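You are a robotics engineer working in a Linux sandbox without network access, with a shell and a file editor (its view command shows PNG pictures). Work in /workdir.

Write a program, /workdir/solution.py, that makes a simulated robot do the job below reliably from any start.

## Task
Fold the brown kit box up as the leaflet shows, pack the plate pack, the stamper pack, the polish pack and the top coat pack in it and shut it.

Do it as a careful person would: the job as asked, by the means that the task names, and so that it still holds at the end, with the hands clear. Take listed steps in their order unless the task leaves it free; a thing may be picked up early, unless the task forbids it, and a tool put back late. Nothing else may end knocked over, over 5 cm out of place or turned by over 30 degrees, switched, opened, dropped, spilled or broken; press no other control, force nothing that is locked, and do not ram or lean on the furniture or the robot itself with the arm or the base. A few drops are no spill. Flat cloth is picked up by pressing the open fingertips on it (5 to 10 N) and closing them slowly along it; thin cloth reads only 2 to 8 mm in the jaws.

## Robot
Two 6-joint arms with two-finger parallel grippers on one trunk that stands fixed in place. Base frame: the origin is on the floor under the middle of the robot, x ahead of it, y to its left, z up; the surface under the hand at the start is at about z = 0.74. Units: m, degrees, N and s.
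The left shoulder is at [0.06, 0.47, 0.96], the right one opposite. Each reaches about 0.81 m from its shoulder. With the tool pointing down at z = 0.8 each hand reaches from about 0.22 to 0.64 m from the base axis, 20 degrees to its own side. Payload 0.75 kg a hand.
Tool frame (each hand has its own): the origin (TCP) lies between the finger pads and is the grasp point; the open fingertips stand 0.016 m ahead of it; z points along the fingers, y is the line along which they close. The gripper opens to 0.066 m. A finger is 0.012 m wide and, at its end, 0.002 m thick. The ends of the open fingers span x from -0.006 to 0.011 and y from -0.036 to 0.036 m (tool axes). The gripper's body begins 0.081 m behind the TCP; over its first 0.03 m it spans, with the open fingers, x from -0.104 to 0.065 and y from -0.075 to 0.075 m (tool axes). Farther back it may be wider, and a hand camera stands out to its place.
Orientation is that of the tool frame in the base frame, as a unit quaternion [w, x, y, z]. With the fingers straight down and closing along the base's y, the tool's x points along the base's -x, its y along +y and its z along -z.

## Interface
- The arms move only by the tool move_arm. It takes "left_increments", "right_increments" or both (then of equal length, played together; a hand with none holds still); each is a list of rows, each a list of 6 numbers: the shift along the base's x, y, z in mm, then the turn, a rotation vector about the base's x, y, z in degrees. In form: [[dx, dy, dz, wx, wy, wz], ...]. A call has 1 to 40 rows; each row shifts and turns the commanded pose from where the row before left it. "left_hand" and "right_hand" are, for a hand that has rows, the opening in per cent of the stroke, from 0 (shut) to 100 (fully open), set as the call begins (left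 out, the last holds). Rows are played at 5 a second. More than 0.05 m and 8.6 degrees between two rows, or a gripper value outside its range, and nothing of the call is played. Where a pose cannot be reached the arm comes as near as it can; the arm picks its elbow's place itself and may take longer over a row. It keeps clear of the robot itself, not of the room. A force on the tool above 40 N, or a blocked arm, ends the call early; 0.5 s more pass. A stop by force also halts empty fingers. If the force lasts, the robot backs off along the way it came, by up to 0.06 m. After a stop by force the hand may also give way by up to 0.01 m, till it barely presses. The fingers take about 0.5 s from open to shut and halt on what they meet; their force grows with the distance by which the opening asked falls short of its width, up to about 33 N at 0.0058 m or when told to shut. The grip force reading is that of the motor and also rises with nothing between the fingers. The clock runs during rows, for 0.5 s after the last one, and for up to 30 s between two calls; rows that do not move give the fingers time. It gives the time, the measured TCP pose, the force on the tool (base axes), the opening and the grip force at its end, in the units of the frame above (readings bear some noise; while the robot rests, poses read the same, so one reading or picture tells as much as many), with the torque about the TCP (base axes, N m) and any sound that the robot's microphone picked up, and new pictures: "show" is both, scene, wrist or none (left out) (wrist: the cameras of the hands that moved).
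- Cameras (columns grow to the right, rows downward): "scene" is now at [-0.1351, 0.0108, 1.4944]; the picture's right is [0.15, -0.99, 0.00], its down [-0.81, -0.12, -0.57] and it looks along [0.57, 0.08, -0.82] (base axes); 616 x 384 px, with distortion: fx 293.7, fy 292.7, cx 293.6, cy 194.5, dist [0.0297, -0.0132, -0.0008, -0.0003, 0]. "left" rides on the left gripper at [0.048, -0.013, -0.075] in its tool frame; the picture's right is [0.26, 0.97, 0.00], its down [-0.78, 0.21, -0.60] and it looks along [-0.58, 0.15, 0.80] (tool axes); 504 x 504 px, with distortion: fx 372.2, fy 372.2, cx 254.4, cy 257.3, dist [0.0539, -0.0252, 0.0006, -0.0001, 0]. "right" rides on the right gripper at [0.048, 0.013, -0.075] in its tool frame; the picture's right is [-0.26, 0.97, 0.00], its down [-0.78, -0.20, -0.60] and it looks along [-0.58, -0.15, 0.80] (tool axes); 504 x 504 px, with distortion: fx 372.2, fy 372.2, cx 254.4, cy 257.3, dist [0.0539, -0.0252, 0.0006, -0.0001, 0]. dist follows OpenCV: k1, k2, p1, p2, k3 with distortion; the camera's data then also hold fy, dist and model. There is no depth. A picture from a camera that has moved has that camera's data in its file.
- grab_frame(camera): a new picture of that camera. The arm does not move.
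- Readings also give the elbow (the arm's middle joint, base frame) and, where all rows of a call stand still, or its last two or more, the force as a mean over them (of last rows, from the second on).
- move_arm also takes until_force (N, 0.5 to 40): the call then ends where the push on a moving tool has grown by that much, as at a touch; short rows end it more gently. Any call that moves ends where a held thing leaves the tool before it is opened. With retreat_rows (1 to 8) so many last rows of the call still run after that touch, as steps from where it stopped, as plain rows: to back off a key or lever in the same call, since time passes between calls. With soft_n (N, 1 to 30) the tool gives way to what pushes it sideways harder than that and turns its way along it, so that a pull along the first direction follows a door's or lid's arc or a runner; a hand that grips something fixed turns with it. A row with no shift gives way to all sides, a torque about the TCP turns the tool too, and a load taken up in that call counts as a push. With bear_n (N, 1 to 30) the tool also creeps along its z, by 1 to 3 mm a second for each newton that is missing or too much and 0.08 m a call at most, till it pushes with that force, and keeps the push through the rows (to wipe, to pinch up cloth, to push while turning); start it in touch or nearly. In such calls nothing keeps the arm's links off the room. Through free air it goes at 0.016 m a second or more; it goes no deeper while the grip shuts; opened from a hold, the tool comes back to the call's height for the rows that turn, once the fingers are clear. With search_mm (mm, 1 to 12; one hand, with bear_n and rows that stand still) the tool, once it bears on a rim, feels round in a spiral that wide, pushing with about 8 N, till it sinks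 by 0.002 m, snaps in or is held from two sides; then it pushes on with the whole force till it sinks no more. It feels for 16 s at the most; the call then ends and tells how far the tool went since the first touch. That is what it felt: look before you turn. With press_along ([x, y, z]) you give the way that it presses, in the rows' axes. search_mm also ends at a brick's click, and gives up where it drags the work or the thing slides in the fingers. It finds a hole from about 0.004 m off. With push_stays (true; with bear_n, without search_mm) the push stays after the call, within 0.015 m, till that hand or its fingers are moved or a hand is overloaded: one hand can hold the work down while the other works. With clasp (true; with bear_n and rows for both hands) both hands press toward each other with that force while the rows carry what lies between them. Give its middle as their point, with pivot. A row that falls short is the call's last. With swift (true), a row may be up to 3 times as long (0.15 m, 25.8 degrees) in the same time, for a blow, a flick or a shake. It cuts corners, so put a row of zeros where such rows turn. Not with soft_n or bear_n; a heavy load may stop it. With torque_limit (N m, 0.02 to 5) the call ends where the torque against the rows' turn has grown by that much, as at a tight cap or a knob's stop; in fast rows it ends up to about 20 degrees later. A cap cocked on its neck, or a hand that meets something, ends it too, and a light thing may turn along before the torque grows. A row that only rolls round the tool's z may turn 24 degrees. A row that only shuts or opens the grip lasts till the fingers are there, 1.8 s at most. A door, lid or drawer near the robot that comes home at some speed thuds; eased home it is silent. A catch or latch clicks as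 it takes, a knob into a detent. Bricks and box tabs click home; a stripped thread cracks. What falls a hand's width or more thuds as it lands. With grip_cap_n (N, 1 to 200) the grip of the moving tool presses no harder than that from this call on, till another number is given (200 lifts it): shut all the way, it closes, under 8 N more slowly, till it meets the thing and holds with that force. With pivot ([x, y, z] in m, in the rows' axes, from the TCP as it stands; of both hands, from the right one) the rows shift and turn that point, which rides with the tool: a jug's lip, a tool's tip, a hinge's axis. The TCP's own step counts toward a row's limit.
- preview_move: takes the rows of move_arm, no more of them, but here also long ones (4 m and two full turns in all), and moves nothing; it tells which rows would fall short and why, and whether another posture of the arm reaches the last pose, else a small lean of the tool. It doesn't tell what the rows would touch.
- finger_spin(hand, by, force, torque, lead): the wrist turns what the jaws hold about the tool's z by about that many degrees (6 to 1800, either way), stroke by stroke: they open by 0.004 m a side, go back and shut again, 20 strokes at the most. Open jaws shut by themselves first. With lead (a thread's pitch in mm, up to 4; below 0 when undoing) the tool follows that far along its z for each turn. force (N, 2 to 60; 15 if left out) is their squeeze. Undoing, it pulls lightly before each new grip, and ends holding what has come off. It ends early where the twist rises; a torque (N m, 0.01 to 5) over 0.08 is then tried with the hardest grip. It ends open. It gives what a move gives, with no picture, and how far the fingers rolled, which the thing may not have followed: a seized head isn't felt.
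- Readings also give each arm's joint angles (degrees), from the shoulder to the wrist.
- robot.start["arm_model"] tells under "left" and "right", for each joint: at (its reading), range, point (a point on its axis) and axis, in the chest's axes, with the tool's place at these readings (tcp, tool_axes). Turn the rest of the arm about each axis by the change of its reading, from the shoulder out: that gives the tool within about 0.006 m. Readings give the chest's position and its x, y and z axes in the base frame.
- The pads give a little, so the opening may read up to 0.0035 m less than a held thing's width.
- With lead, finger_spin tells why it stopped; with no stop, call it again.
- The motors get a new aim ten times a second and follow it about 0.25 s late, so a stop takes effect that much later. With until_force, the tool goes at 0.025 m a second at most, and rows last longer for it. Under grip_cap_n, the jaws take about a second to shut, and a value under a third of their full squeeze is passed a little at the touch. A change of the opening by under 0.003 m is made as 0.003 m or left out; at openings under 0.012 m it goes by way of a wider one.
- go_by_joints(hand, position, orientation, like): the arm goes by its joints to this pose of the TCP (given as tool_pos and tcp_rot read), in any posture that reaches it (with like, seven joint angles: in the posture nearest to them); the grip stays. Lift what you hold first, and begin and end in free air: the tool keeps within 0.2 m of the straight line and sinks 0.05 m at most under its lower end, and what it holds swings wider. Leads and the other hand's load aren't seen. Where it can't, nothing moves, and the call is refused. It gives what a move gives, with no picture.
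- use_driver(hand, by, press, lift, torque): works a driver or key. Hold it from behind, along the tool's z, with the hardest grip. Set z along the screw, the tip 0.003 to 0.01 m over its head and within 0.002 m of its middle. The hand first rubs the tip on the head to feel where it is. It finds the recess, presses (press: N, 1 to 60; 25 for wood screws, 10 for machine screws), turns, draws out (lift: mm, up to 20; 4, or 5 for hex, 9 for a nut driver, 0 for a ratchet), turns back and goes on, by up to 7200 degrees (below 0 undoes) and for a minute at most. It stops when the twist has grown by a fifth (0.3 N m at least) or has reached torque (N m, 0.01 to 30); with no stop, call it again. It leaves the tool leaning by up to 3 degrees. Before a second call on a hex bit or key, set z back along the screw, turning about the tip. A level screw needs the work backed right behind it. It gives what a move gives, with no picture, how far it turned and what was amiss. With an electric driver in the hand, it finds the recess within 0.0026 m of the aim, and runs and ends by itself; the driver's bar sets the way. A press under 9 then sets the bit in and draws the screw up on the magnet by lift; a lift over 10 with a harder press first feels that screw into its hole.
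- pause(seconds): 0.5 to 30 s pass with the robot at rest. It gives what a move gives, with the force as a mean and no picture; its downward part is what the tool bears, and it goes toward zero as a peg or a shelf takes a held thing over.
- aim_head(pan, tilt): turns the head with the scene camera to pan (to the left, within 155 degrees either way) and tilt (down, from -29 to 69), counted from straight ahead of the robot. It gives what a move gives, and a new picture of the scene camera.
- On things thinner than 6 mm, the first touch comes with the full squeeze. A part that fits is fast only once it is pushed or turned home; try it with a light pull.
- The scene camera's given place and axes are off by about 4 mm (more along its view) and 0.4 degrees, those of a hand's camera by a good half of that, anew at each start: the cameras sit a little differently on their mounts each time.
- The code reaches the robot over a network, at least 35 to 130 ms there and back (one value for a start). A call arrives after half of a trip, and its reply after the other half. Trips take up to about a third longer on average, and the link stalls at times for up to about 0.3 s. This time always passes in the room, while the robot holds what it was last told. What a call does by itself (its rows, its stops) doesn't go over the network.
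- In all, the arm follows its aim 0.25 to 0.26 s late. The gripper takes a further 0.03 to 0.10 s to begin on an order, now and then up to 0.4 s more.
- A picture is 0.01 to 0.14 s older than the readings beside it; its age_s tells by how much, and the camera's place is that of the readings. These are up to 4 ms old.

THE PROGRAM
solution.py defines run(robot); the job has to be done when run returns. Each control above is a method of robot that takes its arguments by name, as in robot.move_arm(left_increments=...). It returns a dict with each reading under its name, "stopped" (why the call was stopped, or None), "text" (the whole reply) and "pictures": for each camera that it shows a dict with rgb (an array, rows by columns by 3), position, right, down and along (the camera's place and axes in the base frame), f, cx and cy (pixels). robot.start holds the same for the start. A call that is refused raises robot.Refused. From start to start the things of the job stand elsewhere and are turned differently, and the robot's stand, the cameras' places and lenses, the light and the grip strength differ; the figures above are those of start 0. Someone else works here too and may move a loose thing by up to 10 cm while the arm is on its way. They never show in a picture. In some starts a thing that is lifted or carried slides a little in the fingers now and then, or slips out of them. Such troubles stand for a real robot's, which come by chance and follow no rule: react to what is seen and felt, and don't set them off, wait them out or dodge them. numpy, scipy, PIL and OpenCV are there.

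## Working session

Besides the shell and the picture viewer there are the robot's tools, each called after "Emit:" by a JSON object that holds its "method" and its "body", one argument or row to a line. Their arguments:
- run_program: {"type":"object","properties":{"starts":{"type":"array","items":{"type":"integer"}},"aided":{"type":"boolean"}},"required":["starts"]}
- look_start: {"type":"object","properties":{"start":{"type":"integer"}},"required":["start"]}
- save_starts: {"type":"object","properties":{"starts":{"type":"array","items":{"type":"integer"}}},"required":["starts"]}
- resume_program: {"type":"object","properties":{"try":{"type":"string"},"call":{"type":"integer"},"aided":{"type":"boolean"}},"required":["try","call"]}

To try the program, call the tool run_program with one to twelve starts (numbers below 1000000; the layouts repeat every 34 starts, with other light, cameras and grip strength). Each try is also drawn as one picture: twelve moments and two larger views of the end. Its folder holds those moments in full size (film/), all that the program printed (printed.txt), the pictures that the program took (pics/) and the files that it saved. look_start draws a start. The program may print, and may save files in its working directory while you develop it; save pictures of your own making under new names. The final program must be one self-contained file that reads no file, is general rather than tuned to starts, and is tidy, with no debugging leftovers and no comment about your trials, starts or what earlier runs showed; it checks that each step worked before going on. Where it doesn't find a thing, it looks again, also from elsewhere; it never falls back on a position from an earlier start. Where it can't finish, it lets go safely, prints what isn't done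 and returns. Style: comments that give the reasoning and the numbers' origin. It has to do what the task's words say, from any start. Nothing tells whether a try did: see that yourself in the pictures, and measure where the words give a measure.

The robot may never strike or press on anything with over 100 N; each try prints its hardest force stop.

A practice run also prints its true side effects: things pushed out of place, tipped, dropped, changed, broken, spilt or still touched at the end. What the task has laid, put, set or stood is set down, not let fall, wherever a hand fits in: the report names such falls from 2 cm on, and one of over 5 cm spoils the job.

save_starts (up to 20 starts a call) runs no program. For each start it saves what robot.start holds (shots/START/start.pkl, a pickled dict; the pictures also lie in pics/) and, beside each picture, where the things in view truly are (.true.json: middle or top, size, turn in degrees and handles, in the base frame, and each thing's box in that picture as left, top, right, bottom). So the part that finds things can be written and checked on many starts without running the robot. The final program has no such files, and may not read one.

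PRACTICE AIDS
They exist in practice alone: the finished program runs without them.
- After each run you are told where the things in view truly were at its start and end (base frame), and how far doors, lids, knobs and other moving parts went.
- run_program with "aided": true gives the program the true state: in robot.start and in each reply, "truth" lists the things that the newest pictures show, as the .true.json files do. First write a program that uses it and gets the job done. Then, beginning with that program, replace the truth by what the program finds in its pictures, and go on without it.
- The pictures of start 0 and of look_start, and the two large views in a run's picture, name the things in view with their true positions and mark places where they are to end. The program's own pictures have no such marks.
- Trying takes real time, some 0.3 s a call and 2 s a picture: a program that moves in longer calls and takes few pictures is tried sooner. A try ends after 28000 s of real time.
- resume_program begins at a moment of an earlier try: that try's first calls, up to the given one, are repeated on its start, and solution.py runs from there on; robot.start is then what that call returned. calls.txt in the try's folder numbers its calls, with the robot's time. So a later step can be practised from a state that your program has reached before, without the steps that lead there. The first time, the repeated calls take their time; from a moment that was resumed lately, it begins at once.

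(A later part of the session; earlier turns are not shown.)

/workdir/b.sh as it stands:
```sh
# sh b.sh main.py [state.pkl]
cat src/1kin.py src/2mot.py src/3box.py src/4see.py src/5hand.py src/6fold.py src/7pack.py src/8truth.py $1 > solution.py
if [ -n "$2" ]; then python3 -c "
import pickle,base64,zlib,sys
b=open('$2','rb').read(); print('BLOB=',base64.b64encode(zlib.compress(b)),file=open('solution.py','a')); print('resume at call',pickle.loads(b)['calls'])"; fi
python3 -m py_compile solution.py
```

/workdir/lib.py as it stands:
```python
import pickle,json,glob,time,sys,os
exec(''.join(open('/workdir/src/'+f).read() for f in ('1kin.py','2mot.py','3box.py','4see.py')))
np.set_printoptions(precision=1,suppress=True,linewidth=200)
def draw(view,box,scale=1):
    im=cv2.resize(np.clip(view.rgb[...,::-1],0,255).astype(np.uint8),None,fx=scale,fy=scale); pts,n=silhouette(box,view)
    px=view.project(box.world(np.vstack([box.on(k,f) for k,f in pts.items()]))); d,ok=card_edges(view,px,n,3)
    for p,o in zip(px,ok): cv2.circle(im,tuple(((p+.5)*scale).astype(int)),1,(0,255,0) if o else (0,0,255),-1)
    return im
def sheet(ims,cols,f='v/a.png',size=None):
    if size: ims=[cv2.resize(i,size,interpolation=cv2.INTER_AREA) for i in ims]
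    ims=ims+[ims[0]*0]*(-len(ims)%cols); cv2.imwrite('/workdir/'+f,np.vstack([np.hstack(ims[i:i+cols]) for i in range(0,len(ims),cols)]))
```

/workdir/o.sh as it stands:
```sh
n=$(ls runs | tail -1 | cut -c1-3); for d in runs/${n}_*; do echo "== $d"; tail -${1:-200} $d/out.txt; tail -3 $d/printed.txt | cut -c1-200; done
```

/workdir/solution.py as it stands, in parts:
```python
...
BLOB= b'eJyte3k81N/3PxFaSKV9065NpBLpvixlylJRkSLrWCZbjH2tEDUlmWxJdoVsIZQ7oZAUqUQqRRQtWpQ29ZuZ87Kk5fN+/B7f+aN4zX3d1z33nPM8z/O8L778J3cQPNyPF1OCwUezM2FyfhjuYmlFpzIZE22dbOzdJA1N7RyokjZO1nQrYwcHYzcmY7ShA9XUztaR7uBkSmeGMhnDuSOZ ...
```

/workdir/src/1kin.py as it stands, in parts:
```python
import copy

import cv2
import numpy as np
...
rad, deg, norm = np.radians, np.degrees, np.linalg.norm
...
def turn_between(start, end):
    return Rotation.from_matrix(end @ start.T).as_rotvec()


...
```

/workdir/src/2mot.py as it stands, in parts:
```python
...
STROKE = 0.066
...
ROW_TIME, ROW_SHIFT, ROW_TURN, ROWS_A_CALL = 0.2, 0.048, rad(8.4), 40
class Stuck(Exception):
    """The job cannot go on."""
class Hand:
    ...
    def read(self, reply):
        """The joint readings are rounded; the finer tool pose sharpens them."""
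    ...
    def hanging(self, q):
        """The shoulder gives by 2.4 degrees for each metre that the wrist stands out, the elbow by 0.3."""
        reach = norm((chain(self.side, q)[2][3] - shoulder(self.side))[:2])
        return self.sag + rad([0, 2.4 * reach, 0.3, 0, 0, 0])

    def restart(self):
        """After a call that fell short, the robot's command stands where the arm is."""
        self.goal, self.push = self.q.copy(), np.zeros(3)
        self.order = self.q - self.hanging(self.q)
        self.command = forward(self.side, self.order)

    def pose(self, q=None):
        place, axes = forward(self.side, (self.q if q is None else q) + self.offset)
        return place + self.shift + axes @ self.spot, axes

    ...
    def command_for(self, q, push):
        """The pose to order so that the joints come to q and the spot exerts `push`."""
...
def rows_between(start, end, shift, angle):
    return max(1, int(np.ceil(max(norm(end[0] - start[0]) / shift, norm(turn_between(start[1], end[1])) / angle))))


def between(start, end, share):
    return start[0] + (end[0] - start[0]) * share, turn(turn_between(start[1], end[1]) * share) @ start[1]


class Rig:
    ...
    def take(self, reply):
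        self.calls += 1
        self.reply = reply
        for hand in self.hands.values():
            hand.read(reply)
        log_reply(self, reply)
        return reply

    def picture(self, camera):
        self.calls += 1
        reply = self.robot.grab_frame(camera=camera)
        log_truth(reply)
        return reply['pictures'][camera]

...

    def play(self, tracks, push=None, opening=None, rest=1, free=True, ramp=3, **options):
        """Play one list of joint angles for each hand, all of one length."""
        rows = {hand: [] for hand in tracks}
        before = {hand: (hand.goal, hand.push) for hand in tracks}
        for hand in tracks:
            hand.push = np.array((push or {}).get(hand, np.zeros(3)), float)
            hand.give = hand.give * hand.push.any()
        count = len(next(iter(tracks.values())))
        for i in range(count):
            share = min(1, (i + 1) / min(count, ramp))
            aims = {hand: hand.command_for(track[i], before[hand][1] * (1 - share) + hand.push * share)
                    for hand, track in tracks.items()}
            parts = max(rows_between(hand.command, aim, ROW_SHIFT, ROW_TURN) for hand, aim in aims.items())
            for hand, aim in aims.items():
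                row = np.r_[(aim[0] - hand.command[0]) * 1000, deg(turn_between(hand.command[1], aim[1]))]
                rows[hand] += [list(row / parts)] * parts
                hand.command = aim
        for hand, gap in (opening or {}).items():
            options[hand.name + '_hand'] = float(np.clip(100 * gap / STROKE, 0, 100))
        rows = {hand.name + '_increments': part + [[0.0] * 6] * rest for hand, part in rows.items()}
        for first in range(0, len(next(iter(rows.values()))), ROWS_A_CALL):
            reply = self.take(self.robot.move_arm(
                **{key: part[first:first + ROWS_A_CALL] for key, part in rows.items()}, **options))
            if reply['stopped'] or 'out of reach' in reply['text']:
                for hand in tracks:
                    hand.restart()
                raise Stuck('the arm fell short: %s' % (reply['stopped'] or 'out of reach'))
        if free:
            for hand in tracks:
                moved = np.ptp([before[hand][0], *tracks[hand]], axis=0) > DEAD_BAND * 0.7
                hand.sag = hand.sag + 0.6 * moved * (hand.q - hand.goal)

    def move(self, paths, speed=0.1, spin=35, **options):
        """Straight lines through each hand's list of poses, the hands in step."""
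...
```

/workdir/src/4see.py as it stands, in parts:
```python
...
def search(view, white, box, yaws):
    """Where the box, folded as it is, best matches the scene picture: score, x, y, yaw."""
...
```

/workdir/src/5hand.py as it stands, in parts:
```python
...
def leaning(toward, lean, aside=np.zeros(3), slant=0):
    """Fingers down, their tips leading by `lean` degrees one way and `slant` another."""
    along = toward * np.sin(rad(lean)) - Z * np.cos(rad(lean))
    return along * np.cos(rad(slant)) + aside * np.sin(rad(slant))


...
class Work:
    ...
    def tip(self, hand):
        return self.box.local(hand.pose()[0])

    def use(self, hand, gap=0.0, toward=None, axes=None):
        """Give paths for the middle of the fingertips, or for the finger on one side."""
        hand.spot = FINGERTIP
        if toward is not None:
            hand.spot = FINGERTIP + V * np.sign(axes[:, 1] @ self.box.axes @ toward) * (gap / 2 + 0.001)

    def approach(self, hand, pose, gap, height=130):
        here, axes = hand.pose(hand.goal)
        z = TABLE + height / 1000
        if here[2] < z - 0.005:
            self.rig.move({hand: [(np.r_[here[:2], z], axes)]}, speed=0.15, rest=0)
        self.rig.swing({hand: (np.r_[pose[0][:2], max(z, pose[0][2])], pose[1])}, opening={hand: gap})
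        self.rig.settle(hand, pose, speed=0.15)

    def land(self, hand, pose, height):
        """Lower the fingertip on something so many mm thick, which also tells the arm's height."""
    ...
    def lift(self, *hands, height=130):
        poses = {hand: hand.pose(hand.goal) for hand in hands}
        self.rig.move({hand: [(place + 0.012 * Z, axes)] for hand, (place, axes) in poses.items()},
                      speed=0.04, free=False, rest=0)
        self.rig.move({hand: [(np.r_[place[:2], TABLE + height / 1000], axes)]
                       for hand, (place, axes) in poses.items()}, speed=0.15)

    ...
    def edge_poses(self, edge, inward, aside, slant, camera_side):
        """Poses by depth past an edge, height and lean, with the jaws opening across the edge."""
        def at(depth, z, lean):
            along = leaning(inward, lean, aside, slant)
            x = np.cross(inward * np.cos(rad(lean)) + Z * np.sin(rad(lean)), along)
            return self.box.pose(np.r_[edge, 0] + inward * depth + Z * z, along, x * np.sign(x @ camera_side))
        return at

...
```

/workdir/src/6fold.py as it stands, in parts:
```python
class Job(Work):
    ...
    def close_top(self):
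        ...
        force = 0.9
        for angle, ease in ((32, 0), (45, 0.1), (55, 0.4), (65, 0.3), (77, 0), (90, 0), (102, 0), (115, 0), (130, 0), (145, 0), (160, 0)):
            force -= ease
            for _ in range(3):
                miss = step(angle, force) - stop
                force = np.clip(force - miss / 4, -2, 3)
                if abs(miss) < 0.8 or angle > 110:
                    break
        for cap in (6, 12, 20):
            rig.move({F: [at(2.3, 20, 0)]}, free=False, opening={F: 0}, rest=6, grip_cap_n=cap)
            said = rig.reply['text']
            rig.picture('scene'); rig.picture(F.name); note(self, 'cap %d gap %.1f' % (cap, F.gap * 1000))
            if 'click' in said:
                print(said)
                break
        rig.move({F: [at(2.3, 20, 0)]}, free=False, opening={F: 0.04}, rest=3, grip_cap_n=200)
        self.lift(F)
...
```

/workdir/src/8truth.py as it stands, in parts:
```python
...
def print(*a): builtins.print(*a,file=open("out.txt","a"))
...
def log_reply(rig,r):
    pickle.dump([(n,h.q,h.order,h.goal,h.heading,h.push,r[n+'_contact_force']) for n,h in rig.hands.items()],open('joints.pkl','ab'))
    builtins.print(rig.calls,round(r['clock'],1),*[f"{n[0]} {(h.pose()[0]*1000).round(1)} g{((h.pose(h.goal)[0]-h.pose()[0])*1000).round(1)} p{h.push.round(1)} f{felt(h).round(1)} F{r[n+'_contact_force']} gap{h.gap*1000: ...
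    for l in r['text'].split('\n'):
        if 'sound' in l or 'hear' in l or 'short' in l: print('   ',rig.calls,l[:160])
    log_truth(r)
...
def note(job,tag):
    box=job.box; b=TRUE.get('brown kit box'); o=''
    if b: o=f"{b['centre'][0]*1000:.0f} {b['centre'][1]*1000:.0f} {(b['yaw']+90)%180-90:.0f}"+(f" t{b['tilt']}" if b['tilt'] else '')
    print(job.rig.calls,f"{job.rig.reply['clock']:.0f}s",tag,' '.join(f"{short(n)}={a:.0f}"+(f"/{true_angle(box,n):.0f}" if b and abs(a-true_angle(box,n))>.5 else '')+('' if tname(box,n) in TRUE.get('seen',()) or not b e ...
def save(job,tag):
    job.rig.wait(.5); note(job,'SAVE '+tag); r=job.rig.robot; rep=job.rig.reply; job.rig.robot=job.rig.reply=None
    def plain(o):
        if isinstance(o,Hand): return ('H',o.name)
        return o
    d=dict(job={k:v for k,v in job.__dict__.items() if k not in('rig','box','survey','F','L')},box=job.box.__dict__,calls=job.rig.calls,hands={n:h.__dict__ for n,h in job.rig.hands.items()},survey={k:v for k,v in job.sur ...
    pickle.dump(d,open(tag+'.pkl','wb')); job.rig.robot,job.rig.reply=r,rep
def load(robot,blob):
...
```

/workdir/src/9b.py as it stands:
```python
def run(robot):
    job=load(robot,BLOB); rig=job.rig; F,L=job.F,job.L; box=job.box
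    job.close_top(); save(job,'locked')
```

View /workdir/v/a.png

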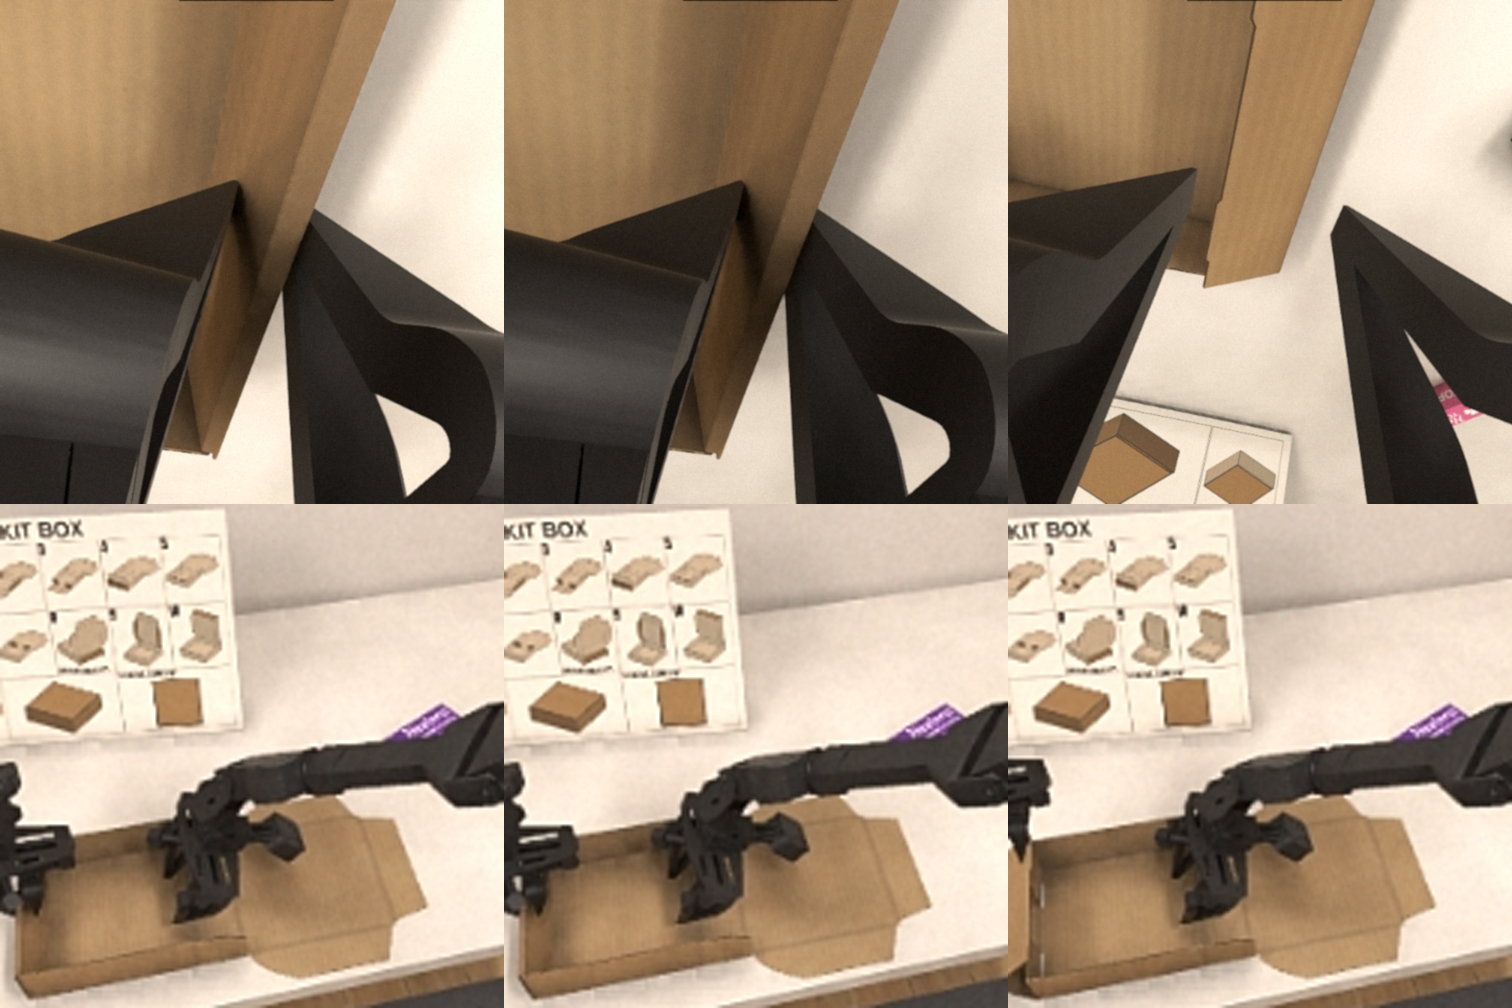

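```bash
cd /workdir; python3 - <<'E'
s=open('src/6fold.py').read()
a=s.index("        for cap in (6, 12, 20):")
s=s[:a]+'''        save(self, 'folded')

    def pinch_home(self):
        F, rig, box = self.F, self.rig, self.box
        at = self.edge_poses((0, -94.6), V, U, 0, -U)
        rig.move({F: [at(8, 5, 0)]}, speed=0.02, free=False, opening={F: 0.022}, rest=2)
        rig.picture('scene'); note(self, 'low %s' % self.tip(F))
        for cap in (6, 12, 20, 200):
            rig.move({F: [at(2.3, 5, 0)]}, free=False, opening={F: 0}, rest=6, grip_cap_n=cap)
            said = rig.reply['text']
            rig.picture('scene'); rig.picture(F.name); note(self, 'cap %d gap %.1f %s' % (cap, F.gap * 1000, self.tip(F)))
            if 'click' in said:
                print(said)
                break
        rig.move({F: [at(2.3, 5, 0)]}, free=False, opening={F: 0.04}, rest=3, grip_cap_n=200)
        self.lift(F)
        rig.picture('scene'); rig.picture(F.name); note(self, 'locked')
'''
open('src/6fold.py','w').write(s)
open('src/9b.py','w').write('''def run(robot):
    job=load(robot,BLOB); rig=job.rig; F,L=job.F,job.L; box=job.box
    job.close_top(); job.pinch_home(); save(job,'locked')
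''')
E
sh b.sh src/9b.py runs/047_start16/raised.pkl
```

```text
resume at call 304
```

Emit:
{"method": "resume_program", "body": {
  "try": "047_start16",
  "call": 304,
  "aided": true
}}

```text
start 16: the program crashed; ended at 477 s after 47 calls; force stops 0; side effects: kit box is still touched; kit box front is still touched; kit box inner is still touched; picture: runs/050_start16/film.png
truly, at the start (base frame, m): brown kit box middle [0.387, 0.099, 0.741], turned 175.0 degrees; plate pack middle [0.609, -0.363, 0.749], turned -63.0 degrees; brown kit box inside top [0.387, 0.098, 0.742], turned 175.0 degrees; stamper pack middle [0.349, -0.435, 0.753], turned 3.0 degrees; polish pack middle [0.396, 0.381, 0.753], turned 74.0 degrees; top coat pack middle [0.642, 0.427, 0.753], turned -33.0 degrees; brown kit box lid middle [0.366, -0.138, 0.741], turned to 0.0 degrees (shut 90.0, open 0.0); brown kit box left lid wing middle [0.474, -0.151, 0.741], turned to 0.0 degrees (shut 90.0, open 0.0); brown kit box lid flap middle [0.356, -0.25, 0.741], turned to 0.0 degrees (shut 90.0, open 0.0); brown kit box right lid wing middle [0.258, -0.132, 0.741], turned to 0.0 degrees (shut 90.0, open 0.0); brown kit box back wall middle [0.376, -0.021, 0.741], turned to -0.0 degrees (shut 90.0, open 0.0); brown kit box front wall middle [0.398, 0.219, 0.741], turned to -0.0 degrees (shut 90.0, open 0.0); brown kit box wall top middle [0.4, 0.248, 0.741], turned to -0.0 degrees (shut 90.0, open 0.0); brown kit box left back ear middle [0.493, -0.031, 0.741], turned to 0.0 degrees (shut 90.0, open 0.0); brown kit box right front ear middle [0.282, 0.23, 0.741], turned to -0.0 degrees (shut 90.0, open 0.0); brown kit box inner wall middle [0.403, 0.275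, 0.741], turned to -0.0 degrees (shut 90.0, open 0.0)
truly, at the end (base frame, m): brown kit box middle [0.404, 0.101, 0.741], turned 180.0 degrees; plate pack middle [0.609, -0.363, 0.749], turned -63.0 degrees; brown kit box inside top [0.404, 0.099, 0.742], turned 180.0 degrees; stamper pack middle [0.349, -0.435, 0.753], turned 3.0 degrees; polish pack middle [0.396, 0.381, 0.753], turned 74.0 degrees; top coat pack middle [0.642, 0.427, 0.753], turned -33.0 degrees; brown kit box wall top middle [0.405, 0.192, 0.792], turned to 102.4 degrees (shut 90.0, open 0.0); brown kit box inner wall middle [0.405, 0.174, 0.772], turned to 37.7 degrees (shut 90.0, open 0.0); brown kit box front wall middle [0.405, 0.195, 0.767], turned to 90.5 degrees (shut 90.0, open 0.0); brown kit box back wall middle [0.404, -0.02, 0.741], turned to 0.2 degrees (shut 90.0, open 0.0); brown kit box right back ear middle [0.313, -0.019, 0.767], turned to -0.4 degrees (shut 90.0, open 0.0); brown kit box left side middle [0.495, 0.1, 0.767], turned to 90.5 degrees (shut 90.0, open 0.0); brown kit box right side middle [0.314, 0.101, 0.767], turned to 90.5 degrees (shut 90.0, open 0.0); brown kit box lid middle [0.403, -0.137, 0.741], turned to -0.3 degrees (shut 90.0, open 0.0); brown kit box left lid wing middle [0.511, -0.142, 0.741], turned to 0.1 degrees (shut 90.0, open 0.0); brown kit box right lid wing middle [0.294, -0.14, 0.741], turned to 0.1 degrees (shut 90.0, open 0.0)
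truly, parts that move: brown kit box lid turns from 90 (shut) to 0 (open) degrees: 0 at the start, -0.3 to 0 on the way, -0.3 at the end; brown kit box left lid wing turns from 90 (shut) to 0 (open) degrees: 0 at the start, 0 to 0.1 on the way, 0.1 at the end; brown kit box lid flap turns from 90 (shut) to 0 (open) degrees: 0 at the start, 0 to 0 on the way, 0 at the end; brown kit box right lid wing turns from 90 (shut) to 0 (open) degrees: 0 at the start, 0 to 0.1 on the way, 0.1 at the end; brown kit box back wall turns from 90 (shut) to 0 (open) degrees: -0 at the start, -0 to 0.2 on the way, 0.2 at the end; brown kit box front wall turns from 90 (shut) to 0 (open) degrees: -0 at the start, -0 to 91.1 on the way, 90.5 at the end; brown kit box wall top turns from 90 (shut) to 0 (open) degrees: -0 at the start, -0 to 102.8 on the way, 102.4 at the end; brown kit box left back ear turns from 90 (shut) to 0 (open) degrees: 0 at the start, 0 to 0 on the way, 0 at the end
Traceback (most recent call last):
  File "solution.py", line 1065, in run
    job.close_top(); job.pinch_home(); save(job,'locked')
    ~~~~~~~~~~~~~^^
  File "solution.py", line 991, in close_top
    miss = step(angle, force) - stop
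           ~~~~^^^^^^^^^^^^^^
  File "solution.py", line 980, in step
    rig.move({F: [pose]}, speed=0.04, free=False, opening={F: norm(across) / 1000}, push={F: box.axes @ V * force})
    ~~~~~~~~^^^^^^^^^^^^^^^^^^^^^^^^^^^^^^^^^^^^^^^^^^^^^^^^^^^^^^^^^^^^^^^^^^^^^^^^^^^^^^^^^^^^^^^^^^^^^^^^^^^^^^^
  File "solution.py", line 247, in move
    self.play(tracks, **options)
    ~~~~~~~~~^^^^^^^^^^^^^^^^^^^
  File "solution.py", line 228, in play
    raise Stuck('the arm fell short: %s' % (reply['stopped'] or 'out of reach'))
<run_path>.Stuck: the arm fell short: stopped in row 2 (left hand): the held thing left the tool; the commanded pose is now the measured one
```

```bash
cd /workdir; sh o.sh 16
```

```text
== runs/050_start16
320 459s to 45 f0.8 off [0.8 2.4] -1.0 front=0/89 top=0/39
322 460s to 55 f0.5 off [2.3 3. ] 0.3 front=0/90 top=0/44 inner=0/7 nfe=88/94?
324 461s to 55 f0.2 off [2.3 2.9] 0.3 
326 462s to 55 f-0.1 off [2.3 2.9] 0.3 
328 463s to 65 f-0.6 off [-0.   3.9] -0.2 front=0/89 top=0/48 inner=0/12
330 464s to 65 f-0.3 off [0.3 3.6] -0.3 
332 466s to 65 f-0.1 off [0.4 4.2] -0.3 front=0/90 inner=0/11
334 467s to 77 f0.1 off [1.4 5. ] 0.2 front=0/89 top=0/59 fs=87/84
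336 468s to 90 f0.0 off [3.3 4.3] 0.7 front=0/90 top=0/68 inner=0/15 fs=87/86 ns=84/86
338 469s to 90 f-0.5 off [3.4 4.2] 0.5 
340 470s to 90 f-1.1 off [1.5 3.1] 0.7 front=0/88 top=0/72
342 471s to 102 f-1.2 off [-2.1  2.9] -0.7 front=0/86 top=0/87 fs=87/90 ns=84/90
344 472s to 102 f-0.3 off [-1.2  2.7] -0.7 front=0/87
346 474s to 102 f0.3 off [1.  2.3] -0.8 front=0/89 inner=0/12
348 475s to 115 f0.3 off [3.4 3.9] 0.2 front=0/90 top=0/93 inner=0/15
350 476s to 130 f-0.2 off [2.  4.2] 0.5 top=0/103 inner=0/21
  File "solution.py", line 228, in play
    raise Stuck('the arm fell short: %s' % (reply['stopped'] or 'out of reach'))
<run_path>.Stuck: the arm fell short: stopped in row 2 (left hand): the held thing left the tool; the commanded pose is now the measured one
```

```bash
cd /workdir; tail -4 runs/050_start16/trace.txt | cut -c1-150; tail -3 runs/050_start16/calls.txt | cut -c1-600; grep -l "stopped" runs/*/calls.txt | head; ls runs/050_start16
```

```text
345 473.5 l [421.2 177.7 783.8] g[-2.8  1.  -2.3] p[-0.  -0.3  0. ] f[ 0.1  0.  -0. ] F[-6.7, 6.1, 4.4] gap38.4 0.0 r [417.6  25.6 742.2] g[-2.3  2.9 
347 474.6 l [421.  176.9 780.5] g[-2.6  3.5 -3.9] p[-0.  -0.3  0. ] f[-0.7  0.4 -0.1] F[-4.8, 6.4, 3.9] gap35.5 0.8 r [417.6  25.6 742.2] g[-2.3  2.9 
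349 475.6 l [421.1 180.8 775.1] g[-2.6  2.1 -4.2] p[ 0.   0.2 -0. ] f[-0.5  1.2 -0.1] F[-7.7, 6.2, 5.3] gap30.6 0.1 r [417.5  25.6 742.1] g[-2.2  2.9 
351 477.1 l [421.1 182.6 770.9] g[-2.6  3.4 -5.1] p[ 0.   0.5 -0. ] f[ 0.7  0.  -0. ] F[-2.8, 2.7, -0.4] gap22.8 1.0 r [417.5  25.5 742.7] g[-2.3  3. 
349 475.6 s move_arm
350 475.7 s grab_frame
351 477.1 s move_arm
calls.txt
film
film.png
joints.pkl
out.txt
pics
printed.txt
solution.py
trace.txt
```

```bash
cd /workdir; python3 - <<'E'
s=open('src/2mot.py').read()
a=s.index("        rows = {hand: [] for hand in tracks}\n"); b=s.index("        if free:\n")
s=s[:a]+'''        before = {hand: (hand.goal, hand.push) for hand in tracks}
        for hand in tracks:
            hand.push = np.array((push or {}).get(hand, np.zeros(3)), float)
            hand.give = hand.give * hand.push.any()
        count, orders = len(next(iter(tracks.values()))), [{hand: hand.command for hand in tracks}]
        for i in range(count):
            share, last = min(1, (i + 1) / min(count, ramp)), orders[-1]
            aims = {hand: hand.command_for(track[i], before[hand][1] * (1 - share) + hand.push * share)
                    for hand, track in tracks.items()}
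            parts = max(rows_between(last[hand], aim, ROW_SHIFT, ROW_TURN) for hand, aim in aims.items())
            orders += [{hand: between(last[hand], aim, (k + 1) / parts) for hand, aim in aims.items()}
                       for k in range(parts)]
        for hand, gap in (opening or {}).items():
            options[hand.name + '_hand'] = float(np.clip(100 * gap / STROKE, 0, 100))
        self.send(orders[1:] + orders[-1:] * rest, options)
'''+s[b:]
s=s.replace('''    def play(self, tracks,''','''    def send(self, orders, options):
        """Turn commanded poses into rows and play them."""
        while orders:
            rows = {hand.name + '_increments': [] for hand in orders[0]}
            for order in orders[:ROWS_A_CALL]:
                for hand, aim in order.items():
                    rows[hand.name + '_increments'].append(list(np.r_[(aim[0] - hand.command[0]) * 1000,
                                                                      deg(turn_between(hand.command[1], aim[1]))]))
                    hand.command = aim
            reply, done = self.take(self.robot.move_arm(**rows, **options)), ROWS_A_CALL
            if reply['stopped'] and 'left the tool' in reply['stopped']:
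                # Card that lay against both fingers counts as held, and may well leave one of them.
                print(reply['text'])
                done = int(re.search(r'row (\\d+)', reply['stopped']).group(1))
                for hand, aim in orders[done - 1].items():
                    self.reorder(hand, aim)
            elif reply['stopped'] or 'out of reach' in reply['text']:
                for hand in orders[0]:
                    hand.restart()
                raise Stuck('the arm fell short: %s' % (reply['stopped'] or 'out of reach'))
            orders = orders[done:]

    def reorder(self, hand, aim):
        """After a stop the robot's command is unknown; this sets it outright."""
        self.take(self.robot.go_by_joints(hand=hand.name, position=list(aim[0]), like=list(self.reply[hand.name + '_joint angles']),
                                          orientation=list(np.roll(Rotation.from_matrix(aim[1]).as_quat(), 1))))
        print(self.reply['text'])
        hand.command = aim

    def play(self, tracks,''')
open('src/2mot.py','w').write(s)
s=open('src/1kin.py').read()
open('src/1kin.py','w').write(s.replace("import copy\n","import copy\nimport re\n"))
s=open('src/8truth.py').read()
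s=s.replace("r[n+'_contact_force']) for n,h","r[n+'_contact_force'],r[n+'_wrist_torque'],h.hanging(h.q)-h.sag) for n,h")
open('src/8truth.py','w').write(s)
E
sh b.sh src/9b.py runs/047_start16/raised.pkl
```

```text
resume at call 304
```

Emit:
{"method": "resume_program", "body": {
  "try": "047_start16",
  "call": 304,
  "aided": true
}}

```text
start 16: the program ran to its end; ended at 490 s after 59 calls; force stops 0; side effects: kit box is still touched; picture: runs/051_start16/film.png
truly, at the start (base frame, m): brown kit box middle [0.387, 0.099, 0.741], turned 175.0 degrees; plate pack middle [0.609, -0.363, 0.749], turned -63.0 degrees; brown kit box inside top [0.387, 0.098, 0.742], turned 175.0 degrees; stamper pack middle [0.349, -0.435, 0.753], turned 3.0 degrees; polish pack middle [0.396, 0.381, 0.753], turned 74.0 degrees; top coat pack middle [0.642, 0.427, 0.753], turned -33.0 degrees; brown kit box lid middle [0.366, -0.138, 0.741], turned to 0.0 degrees (shut 90.0, open 0.0); brown kit box left lid wing middle [0.474, -0.151, 0.741], turned to 0.0 degrees (shut 90.0, open 0.0); brown kit box lid flap middle [0.356, -0.25, 0.741], turned to 0.0 degrees (shut 90.0, open 0.0); brown kit box right lid wing middle [0.258, -0.132, 0.741], turned to 0.0 degrees (shut 90.0, open 0.0); brown kit box back wall middle [0.376, -0.021, 0.741], turned to -0.0 degrees (shut 90.0, open 0.0); brown kit box front wall middle [0.398, 0.219, 0.741], turned to -0.0 degrees (shut 90.0, open 0.0); brown kit box wall top middle [0.4, 0.248, 0.741], turned to -0.0 degrees (shut 90.0, open 0.0); brown kit box left back ear middle [0.493, -0.031, 0.741], turned to 0.0 degrees (shut 90.0, open 0.0); brown kit box right front ear middle [0.282, 0.23, 0.741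], turned to -0.0 degrees (shut 90.0, open 0.0); brown kit box inner wall middle [0.403, 0.275, 0.741], turned to -0.0 degrees (shut 90.0, open 0.0)
truly, at the end (base frame, m): brown kit box middle [0.404, 0.101, 0.741], turned 180.0 degrees; plate pack middle [0.609, -0.363, 0.749], turned -63.0 degrees; brown kit box inside top [0.404, 0.1, 0.742], turned 180.0 degrees; stamper pack middle [0.349, -0.435, 0.753], turned 3.0 degrees; polish pack middle [0.396, 0.381, 0.753], turned 74.0 degrees; top coat pack middle [0.642, 0.427, 0.753], turned -33.0 degrees; brown kit box back wall middle [0.404, -0.02, 0.741], turned to 0.3 degrees (shut 90.0, open 0.0); brown kit box wall top middle [0.404, 0.194, 0.794], turned to 73.2 degrees (shut 90.0, open 0.0); brown kit box right back ear middle [0.312, -0.019, 0.767], turned to -0.4 degrees (shut 90.0, open 0.0); brown kit box inner wall middle [0.404, 0.191, 0.769], turned to 105.3 degrees (shut 90.0, open 0.0); brown kit box left side middle [0.495, 0.101, 0.767], turned to 89.0 degrees (shut 90.0, open 0.0); brown kit box front wall middle [0.404, 0.196, 0.767], turned to 89.6 degrees (shut 90.0, open 0.0); brown kit box right side middle [0.312, 0.101, 0.767], turned to 89.0 degrees (shut 90.0, open 0.0); brown kit box lid middle [0.404, -0.137, 0.741], turned to -0.3 degrees (shut 90.0, open 0.0); brown kit box left lid wing middle [0.512, -0.141, 0.741], turned to 0.1 degrees (shut 90.0, open 0.0); brown kit box right lid wing middle [0.295, -0.14, 0.741], turned to 0.1 degrees (shut 90.0, open 0.0)
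truly, parts that move: brown kit box lid turns from 90 (shut) to 0 (open) degrees: 0 at the start, -0.3 to 0 on the way, -0.3 at the end; brown kit box left lid wing turns from 90 (shut) to 0 (open) degrees: 0 at the start, 0 to 0.1 on the way, 0.1 at the end; brown kit box lid flap turns from 90 (shut) to 0 (open) degrees: 0 at the start, 0 to 0 on the way, 0 at the end; brown kit box right lid wing turns from 90 (shut) to 0 (open) degrees: 0 at the start, 0 to 0.1 on the way, 0.1 at the end; brown kit box back wall turns from 90 (shut) to 0 (open) degrees: -0 at the start, -0 to 0.3 on the way, 0.3 at the end; brown kit box front wall turns from 90 (shut) to 0 (open) degrees: -0 at the start, -0 to 91.1 on the way, 89.6 at the end; brown kit box wall top turns from 90 (shut) to 0 (open) degrees: -0 at the start, -0 to 99.2 on the way, 73.2 at the end; brown kit box left back ear turns from 90 (shut) to 0 (open) degrees: 0 at the start, 0 to 0 on the way, 0 at the end
```

```bash
cd /workdir; sh o.sh 70 | cut -c1-200
```

```text
== runs/051_start16
306 451s to 32 f0.8 off [0.  0.3] 0.4 front=0/87 top=0/37 inner=0/5 fs=87/82 ffe=88/89? ns=84/83 nfe=88/89 | 417 102 -1 / 404 101 0
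308 452s to 32 f1.6 off [3.  2.2] 0.4 front=0/91 nfe=88/96
310 453s to 32 f0.9 off [3.1 2.6] 0.4 
312 454s to 32 f0.4 off [3.1 2.6] 0.4 
314 455s to 32 f-0.1 off [2.2 2.9] 0.4 front=0/90 nfe=88/93
316 457s to 45 f-0.4 off [-1.7  1.7] -1.2 front=0/85 top=0/42 nfe=88/90
318 458s to 45 f0.3 off [-0.4  1.9] -1.0 front=0/87 top=0/41
320 459s to 45 f0.7 off [0.7 1.9] -1.0 front=0/88
322 460s to 55 f0.4 off [1.9 3.6] 0.3 front=0/90 top=0/44 inner=0/7 nfe=88/93
324 461s to 65 f-0.0 off [1.7 4.1] -0.1 top=0/47 inner=0/12
326 462s to 77 f-0.2 off [2. 5.] 0.6 top=0/56 inner=0/14 fs=87/84 ns=84
328 464s to 77 f-0.4 off [2.  5.2] 0.4 
330 465s to 77 f-0.6 off [1.  4.7] 0.6 front=0/89 top=0/59
332 466s to 90 f-0.5 off [0.5 2.5] -0.2 front=0/88 top=0/75 fs=87 ns=84/87
334 467s to 102 f-0.4 off [0.4 3.3] -1.4 front=0/90 top=0/83 fs=87/89 ns=84/89
336 468s to 115 f-0.2 off [0.8 2.9] -0.4 front=0/88 top=0/97
338 469s to 130 f-0.1 off [2.4 4.1] -0.3 top=0/99 inner=0/25
340 471s to 145 f-0.4 off [2.3 4. ] 0.3 inner=0/43
342 472s to 160 f-0.7 off [3.5 4.4] 0.5 front=0/89 inner=0/59
343 474s SAVE folded 
345 476s low [  2.9 -81.1   9.6] inner=0/61
348 478s cap 6 gap 18.7 [  1.6 -83.    9.1] inner=0/65
351 480s cap 12 gap 16.1 [  1.1 -84.2   9.2] top=0/89 inner=0/78
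354 482s cap 20 gap 5.6 [  1.1 -89.    9.8] top=0/75 inner=0/106
357 484s cap 200 gap 5.3 [  1.  -89.    9.8] 
362 488s locked 
363 490s SAVE locked 
```

```bash
cd /workdir; ls runs/051_start16/pics | tail -22 | tr '\n' ' '; cat runs/051_start16/printed.txt | head; tail -22 runs/051_start16/calls.txt; python3 -c "
from lib import *
d='runs/051_start16/pics/'
ims=[cv2.imread(d+n) for n in ('351_left.png','354_left.png','362_left.png')]
sheet(ims,3)"
```

```text
391_scene.json 391_scene.png 393_scene.json 393_scene.png 394_left.json 394_left.png 396_scene.json 396_scene.png 397_left.json 397_left.png 399_scene.json 399_scene.png 400_left.json 400_left.png 402_scene.json 402_scene.png 403_left.json 403_left.png 407_scene.json 407_scene.png 408_left.json 408_left.png 342 472.5 s grab_frame
343 473.6 s pause
344 475.6 s move_arm
345 475.6 s grab_frame
346 477.6 s move_arm
347 477.7 s grab_frame
348 477.7 s grab_frame
349 479.7 s move_arm
350 479.8 s grab_frame
351 479.9 s grab_frame
352 481.8 s move_arm
353 481.9 s grab_frame
354 482.0 s grab_frame
355 484.0 s move_arm
356 484.1 s grab_frame
357 484.1 s grab_frame
358 485.7 s move_arm
359 486.7 s move_arm
360 488.3 s move_arm
361 488.4 s grab_frame
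362 488.4 s grab_frame
363 489.5 s pause[ WARN:0@0.442] global loadsave.cpp:275 findDecoder imread_('runs/051_start16/pics/351_left.png'): can't open/read file: check file path/integrity
[ WARN:0@0.442] global loadsave.cpp:275 findDecoder imread_('runs/051_start16/pics/354_left.png'): can't open/read file: check file path/integrity
[ WARN:0@0.442] global loadsave.cpp:275 findDecoder imread_('runs/051_start16/pics/362_left.png'): can't open/read file: check file path/integrity
Traceback (most recent call last):
  File "<string>", line 5, in <module>
    sheet(ims,3)
    ~~~~~^^^^^^^
  File "/workdir/lib.py", line 11, in sheet
    ims=ims+[ims[0]*0]*(-len(ims)%cols); cv2.imwrite('/workdir/'+f,np.vstack([np.hstack(ims[i:i+cols]) for i in range(0,len(ims),cols)]))
             ~~~~~~^~
TypeError: unsupported operand type(s) for *: 'NoneType' and 'int'
```

View /workdir/v/a.png

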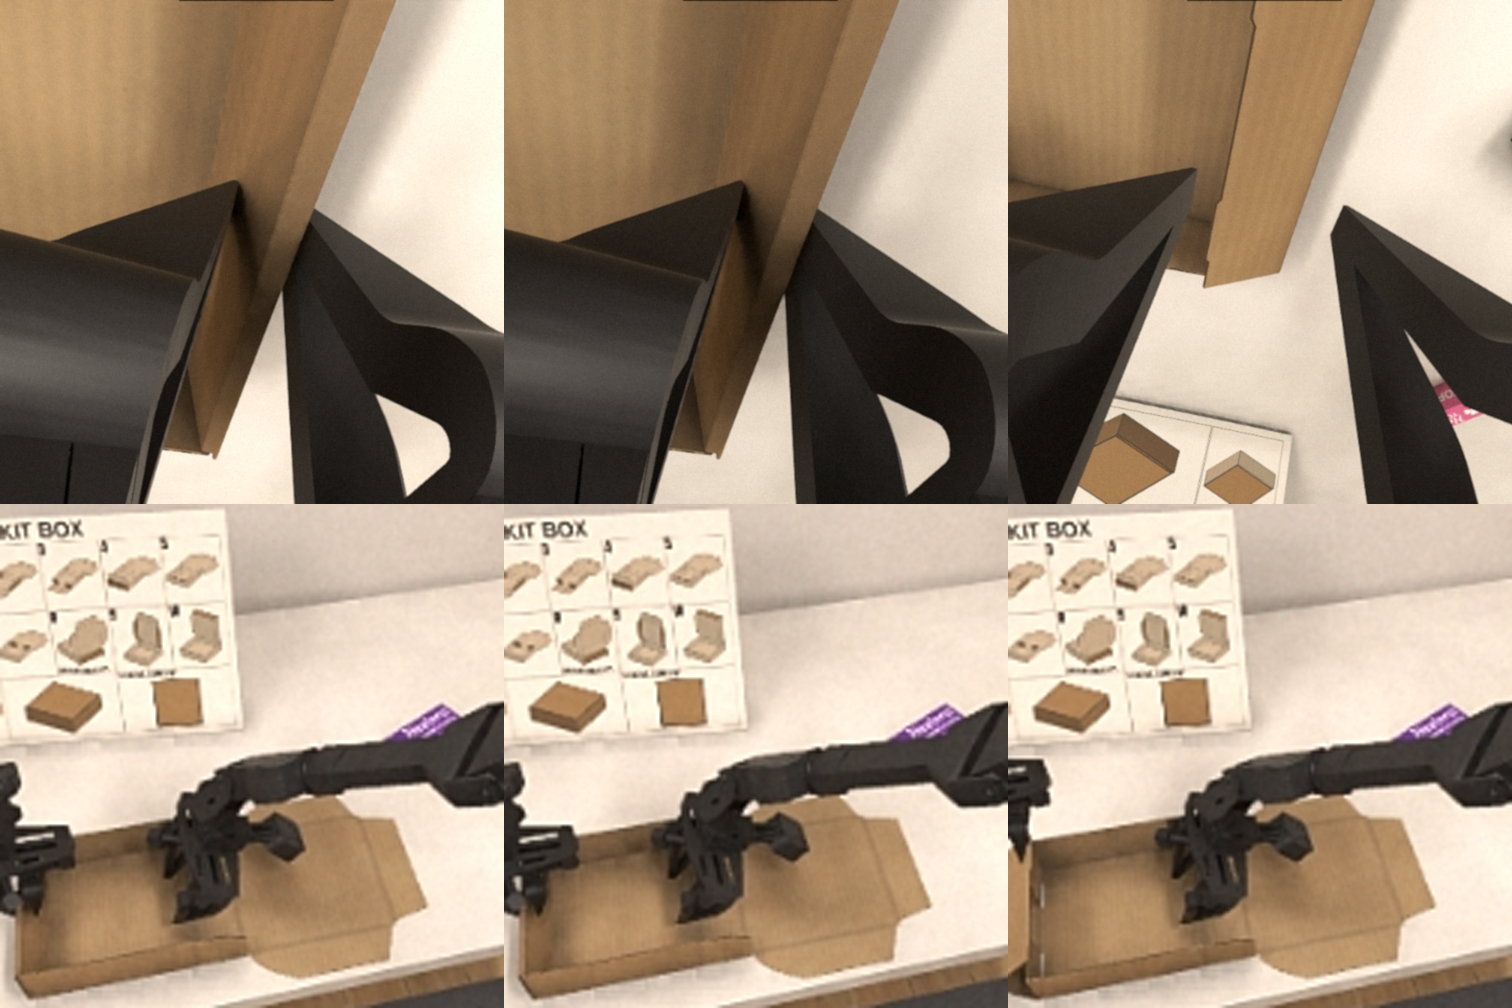

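View /workdir/runs/051_start16/film.png

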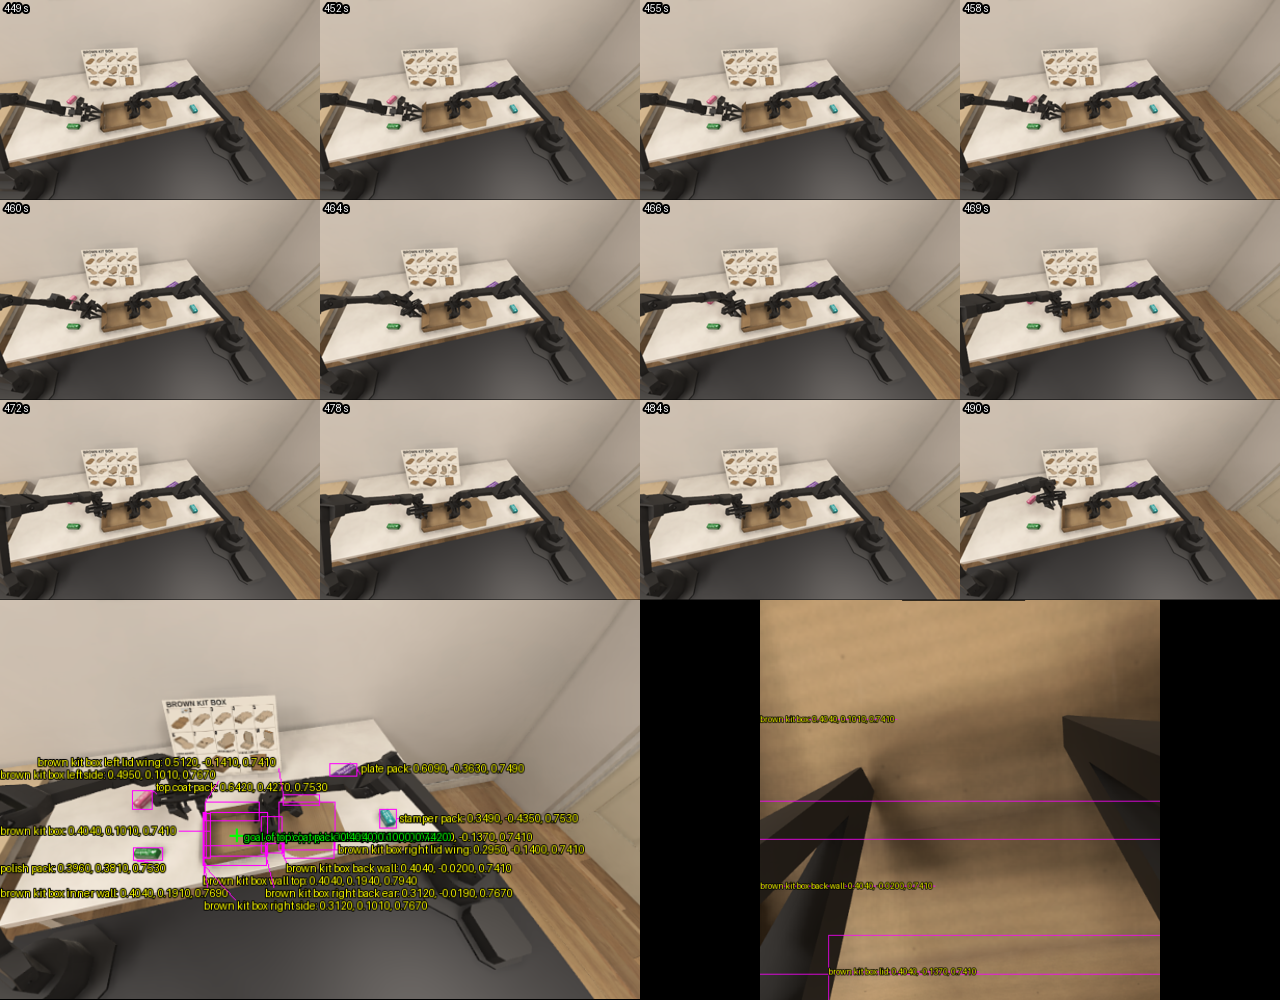

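```bash
cd /workdir; cat > src/9b.py <<'E'
def run(robot):
    job=load(robot,BLOB); rig=job.rig; F,L=job.F,job.L; box=job.box
    box.angle.update(front=90,top=90,inner=90); box.angle['far side']=box.angle['near side']=89
    for u in (0,):
        job.use(F); pose=box.pose((u,-92.3,65),-Z,-V)
        job.approach(F,pose,.02)
        job.land(F,pose,54)
        for f in (3,6,10,15,20):
            rig.play({F:[F.goal]*3},free=False,push={F:-f*Z},rest=3); t=rig.reply['text']
            rig.picture('scene'); note(job,f'{f} {job.tip(F)}')
        print(t)
        job.lift(F); rig.picture('scene'); note(job,'lifted')
    job.approach(F,box.pose((0,-40,60),leaning(-V,35),V),STROKE); rig.picture(F.name); job.lift(F)
    save(job,'locked')
E
sh b.sh src/9b.py runs/051_start16/locked.pkl
```

```text
resume at call 363
```

Emit:
{"method": "resume_program", "body": {
  "try": "051_start16",
  "call": 363,
  "aided": true
}}

```text
start 16: the program ran to its end; ended at 521 s after 24 calls; force stops 0; side effects: kit box is still touched; picture: runs/052_start16/film.png
truly, at the start (base frame, m): brown kit box middle [0.387, 0.099, 0.741], turned 175.0 degrees; plate pack middle [0.609, -0.363, 0.749], turned -63.0 degrees; brown kit box inside top [0.387, 0.098, 0.742], turned 175.0 degrees; stamper pack middle [0.349, -0.435, 0.753], turned 3.0 degrees; polish pack middle [0.396, 0.381, 0.753], turned 74.0 degrees; top coat pack middle [0.642, 0.427, 0.753], turned -33.0 degrees; brown kit box lid middle [0.366, -0.138, 0.741], turned to 0.0 degrees (shut 90.0, open 0.0); brown kit box left lid wing middle [0.474, -0.151, 0.741], turned to 0.0 degrees (shut 90.0, open 0.0); brown kit box lid flap middle [0.356, -0.25, 0.741], turned to 0.0 degrees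 (shut 90.0, open 0.0); brown kit box right lid wing middle [0.258, -0.132, 0.741], turned to 0.0 degrees (shut 90.0, open 0.0); brown kit box back wall middle [0.376, -0.021, 0.741], turned to -0.0 degrees (shut 90.0, open 0.0); brown kit box front wall middle [0.398, 0.219, 0.741], turned to -0.0 degrees (shut 90.0, open 0.0); brown kit box wall top middle [0.4, 0.248, 0.741], turned to -0.0 degrees (shut 90.0, open 0.0); brown kit box left back ear middle [0.493, -0.031, 0.741], turned to 0.0 degrees (shut 90.0, open 0.0); brown kit box right front ear middle [0.282, 0.23, 0.741], turned to -0.0 degrees (shut 90.0, open 0.0); brown kit box inner wall middle [0.403, 0.275, 0.741], turned to -0.0 degrees (shut 90.0, open 0.0)
truly, at the end (base frame, m): brown kit box middle [0.404, 0.101, 0.741], turned 180.0 degrees; plate pack middle [0.609, -0.363, 0.749], turned -63.0 degrees; brown kit box inside top [0.404, 0.1, 0.742], turned 180.0 degrees; stamper pack middle [0.349, -0.435, 0.753], turned 3.0 degrees; polish pack middle [0.396, 0.381, 0.753], turned 74.0 degrees; top coat pack middle [0.642, 0.427, 0.753], turned -33.0 degrees; brown kit box back wall middle [0.404, -0.02, 0.741], turned to 0.3 degrees (shut 90.0, open 0.0); brown kit box right back ear middle [0.312, -0.019, 0.767], turned to -0.4 degrees (shut 90.0, open 0.0); brown kit box wall top middle [0.404, 0.193, 0.794], turned to 73.3 degrees (shut 90.0, open 0.0); brown kit box left side middle [0.495, 0.101, 0.767], turned to 88.6 degrees (shut 90.0, open 0.0); brown kit box inner wall middle [0.404, 0.19, 0.769], turned to 104.8 degrees (shut 90.0, open 0.0); brown kit box right side middle [0.312, 0.101, 0.767], turned to 88.6 degrees (shut 90.0, open 0.0); brown kit box right front ear middle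 [0.342, 0.193, 0.767], turned to 89.6 degrees (shut 90.0, open 0.0); brown kit box left front ear middle [0.466, 0.193, 0.767], turned to 89.6 degrees (shut 90.0, open 0.0); brown kit box lid middle [0.404, -0.137, 0.741], turned to -0.3 degrees (shut 90.0, open 0.0); brown kit box left lid wing middle [0.512, -0.141, 0.741], turned to 0.1 degrees (shut 90.0, open 0.0)
truly, parts that move: brown kit box lid turns from 90 (shut) to 0 (open) degrees: 0 at the start, -0.3 to 0 on the way, -0.3 at the end; brown kit box left lid wing turns from 90 (shut) to 0 (open) degrees: 0 at the start, 0 to 0.1 on the way, 0.1 at the end; brown kit box lid flap turns from 90 (shut) to 0 (open) degrees: 0 at the start, 0 to 0 on the way, 0 at the end; brown kit box right lid wing turns from 90 (shut) to 0 (open) degrees: 0 at the start, 0 to 0.1 on the way, 0.1 at the end; brown kit box back wall turns from 90 (shut) to 0 (open) degrees: -0 at the start, -0 to 0.3 on the way, 0.3 at the end; brown kit box front wall turns from 90 (shut) to 0 (open) degrees: -0 at the start, -0 to 91.1 on the way, 89.6 at the end; brown kit box wall top turns from 90 (shut) to 0 (open) degrees: -0 at the start, -0 to 99.2 on the way, 73.3 at the end; brown kit box left back ear turns from 90 (shut) to 0 (open) degrees: 0 at the start, 0 to 0 on the way, 0 at the end
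```

```bash
cd /workdir; sh o.sh 70 | cut -c1-200; ls runs/052_start16/pics | grep left
```

```text
== runs/052_start16
368 497s 3 [  0.  -91.3  54.1] front=90 top=90/72 inner=90/106 fs=89 ffe=88/90? ns=89 nfe=88/90? | 417 102 -1 / 404 101 0
370 499s 6 [ -0.1 -91.4  54. ] 
372 501s 10 [ -0.  -91.4  54.1] 
374 503s 15 [  0.2 -91.5  54.2] 
376 505s 20 [  0.1 -91.7  54.3] 
clock: 504.9
left_tool_pos: [0.4123, 0.2026, 0.811]
left_tcp_rot: [-0.044, 0.755, 0.654, 0.024]
left_contact_force: [-2.9, 2.4, 28.5]
left_mean force: [1.09, -0.17, 30.22]
left_wrist_torque: [-0.39, -0.59, 0.11]
left_finger_gap: 0.0199
left_finger_force: 0.0
left_joint angles: [38.8, 32.5, 0.0, 92.4, -4.2, 59.7, -57.2]
left_elbow: [0.2251, 0.338, 1.1809]
right_tool_pos: [0.4099, 0.0178, 0.7626]
right_tcp_rot: [-0.162, 0.661, 0.711, 0.177]
right_contact_force: [-1.6, 2.6, 26.8]
right_mean force: [-0.87, 2.1, 26.24]
right_wrist_torque: [0.04, 0.87, -0.07]
right_finger_gap: 0.0658
right_finger_force: 0.0
right_joint angles: [48.5, 51.8, 0.0, 70.2, 28.4, 39.9, 115.2]
right_elbow: [0.241, -0.2661, 1.0991]
left joints allow a turn about the tool's z of: [110.0, -230.0]
chest position: [-0.0008, -0.0001, 0.96]
chest axes: [[1.0, 0.0, 0.0008], [0.0, 1.0, 0.0001], [-0.0008, -0.0001, 1.0]]
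head pan, tilt: [-13.2, 49.6]
379 507s lifted front=90
387 521s SAVE locked 
433_left.json
433_left.png
```

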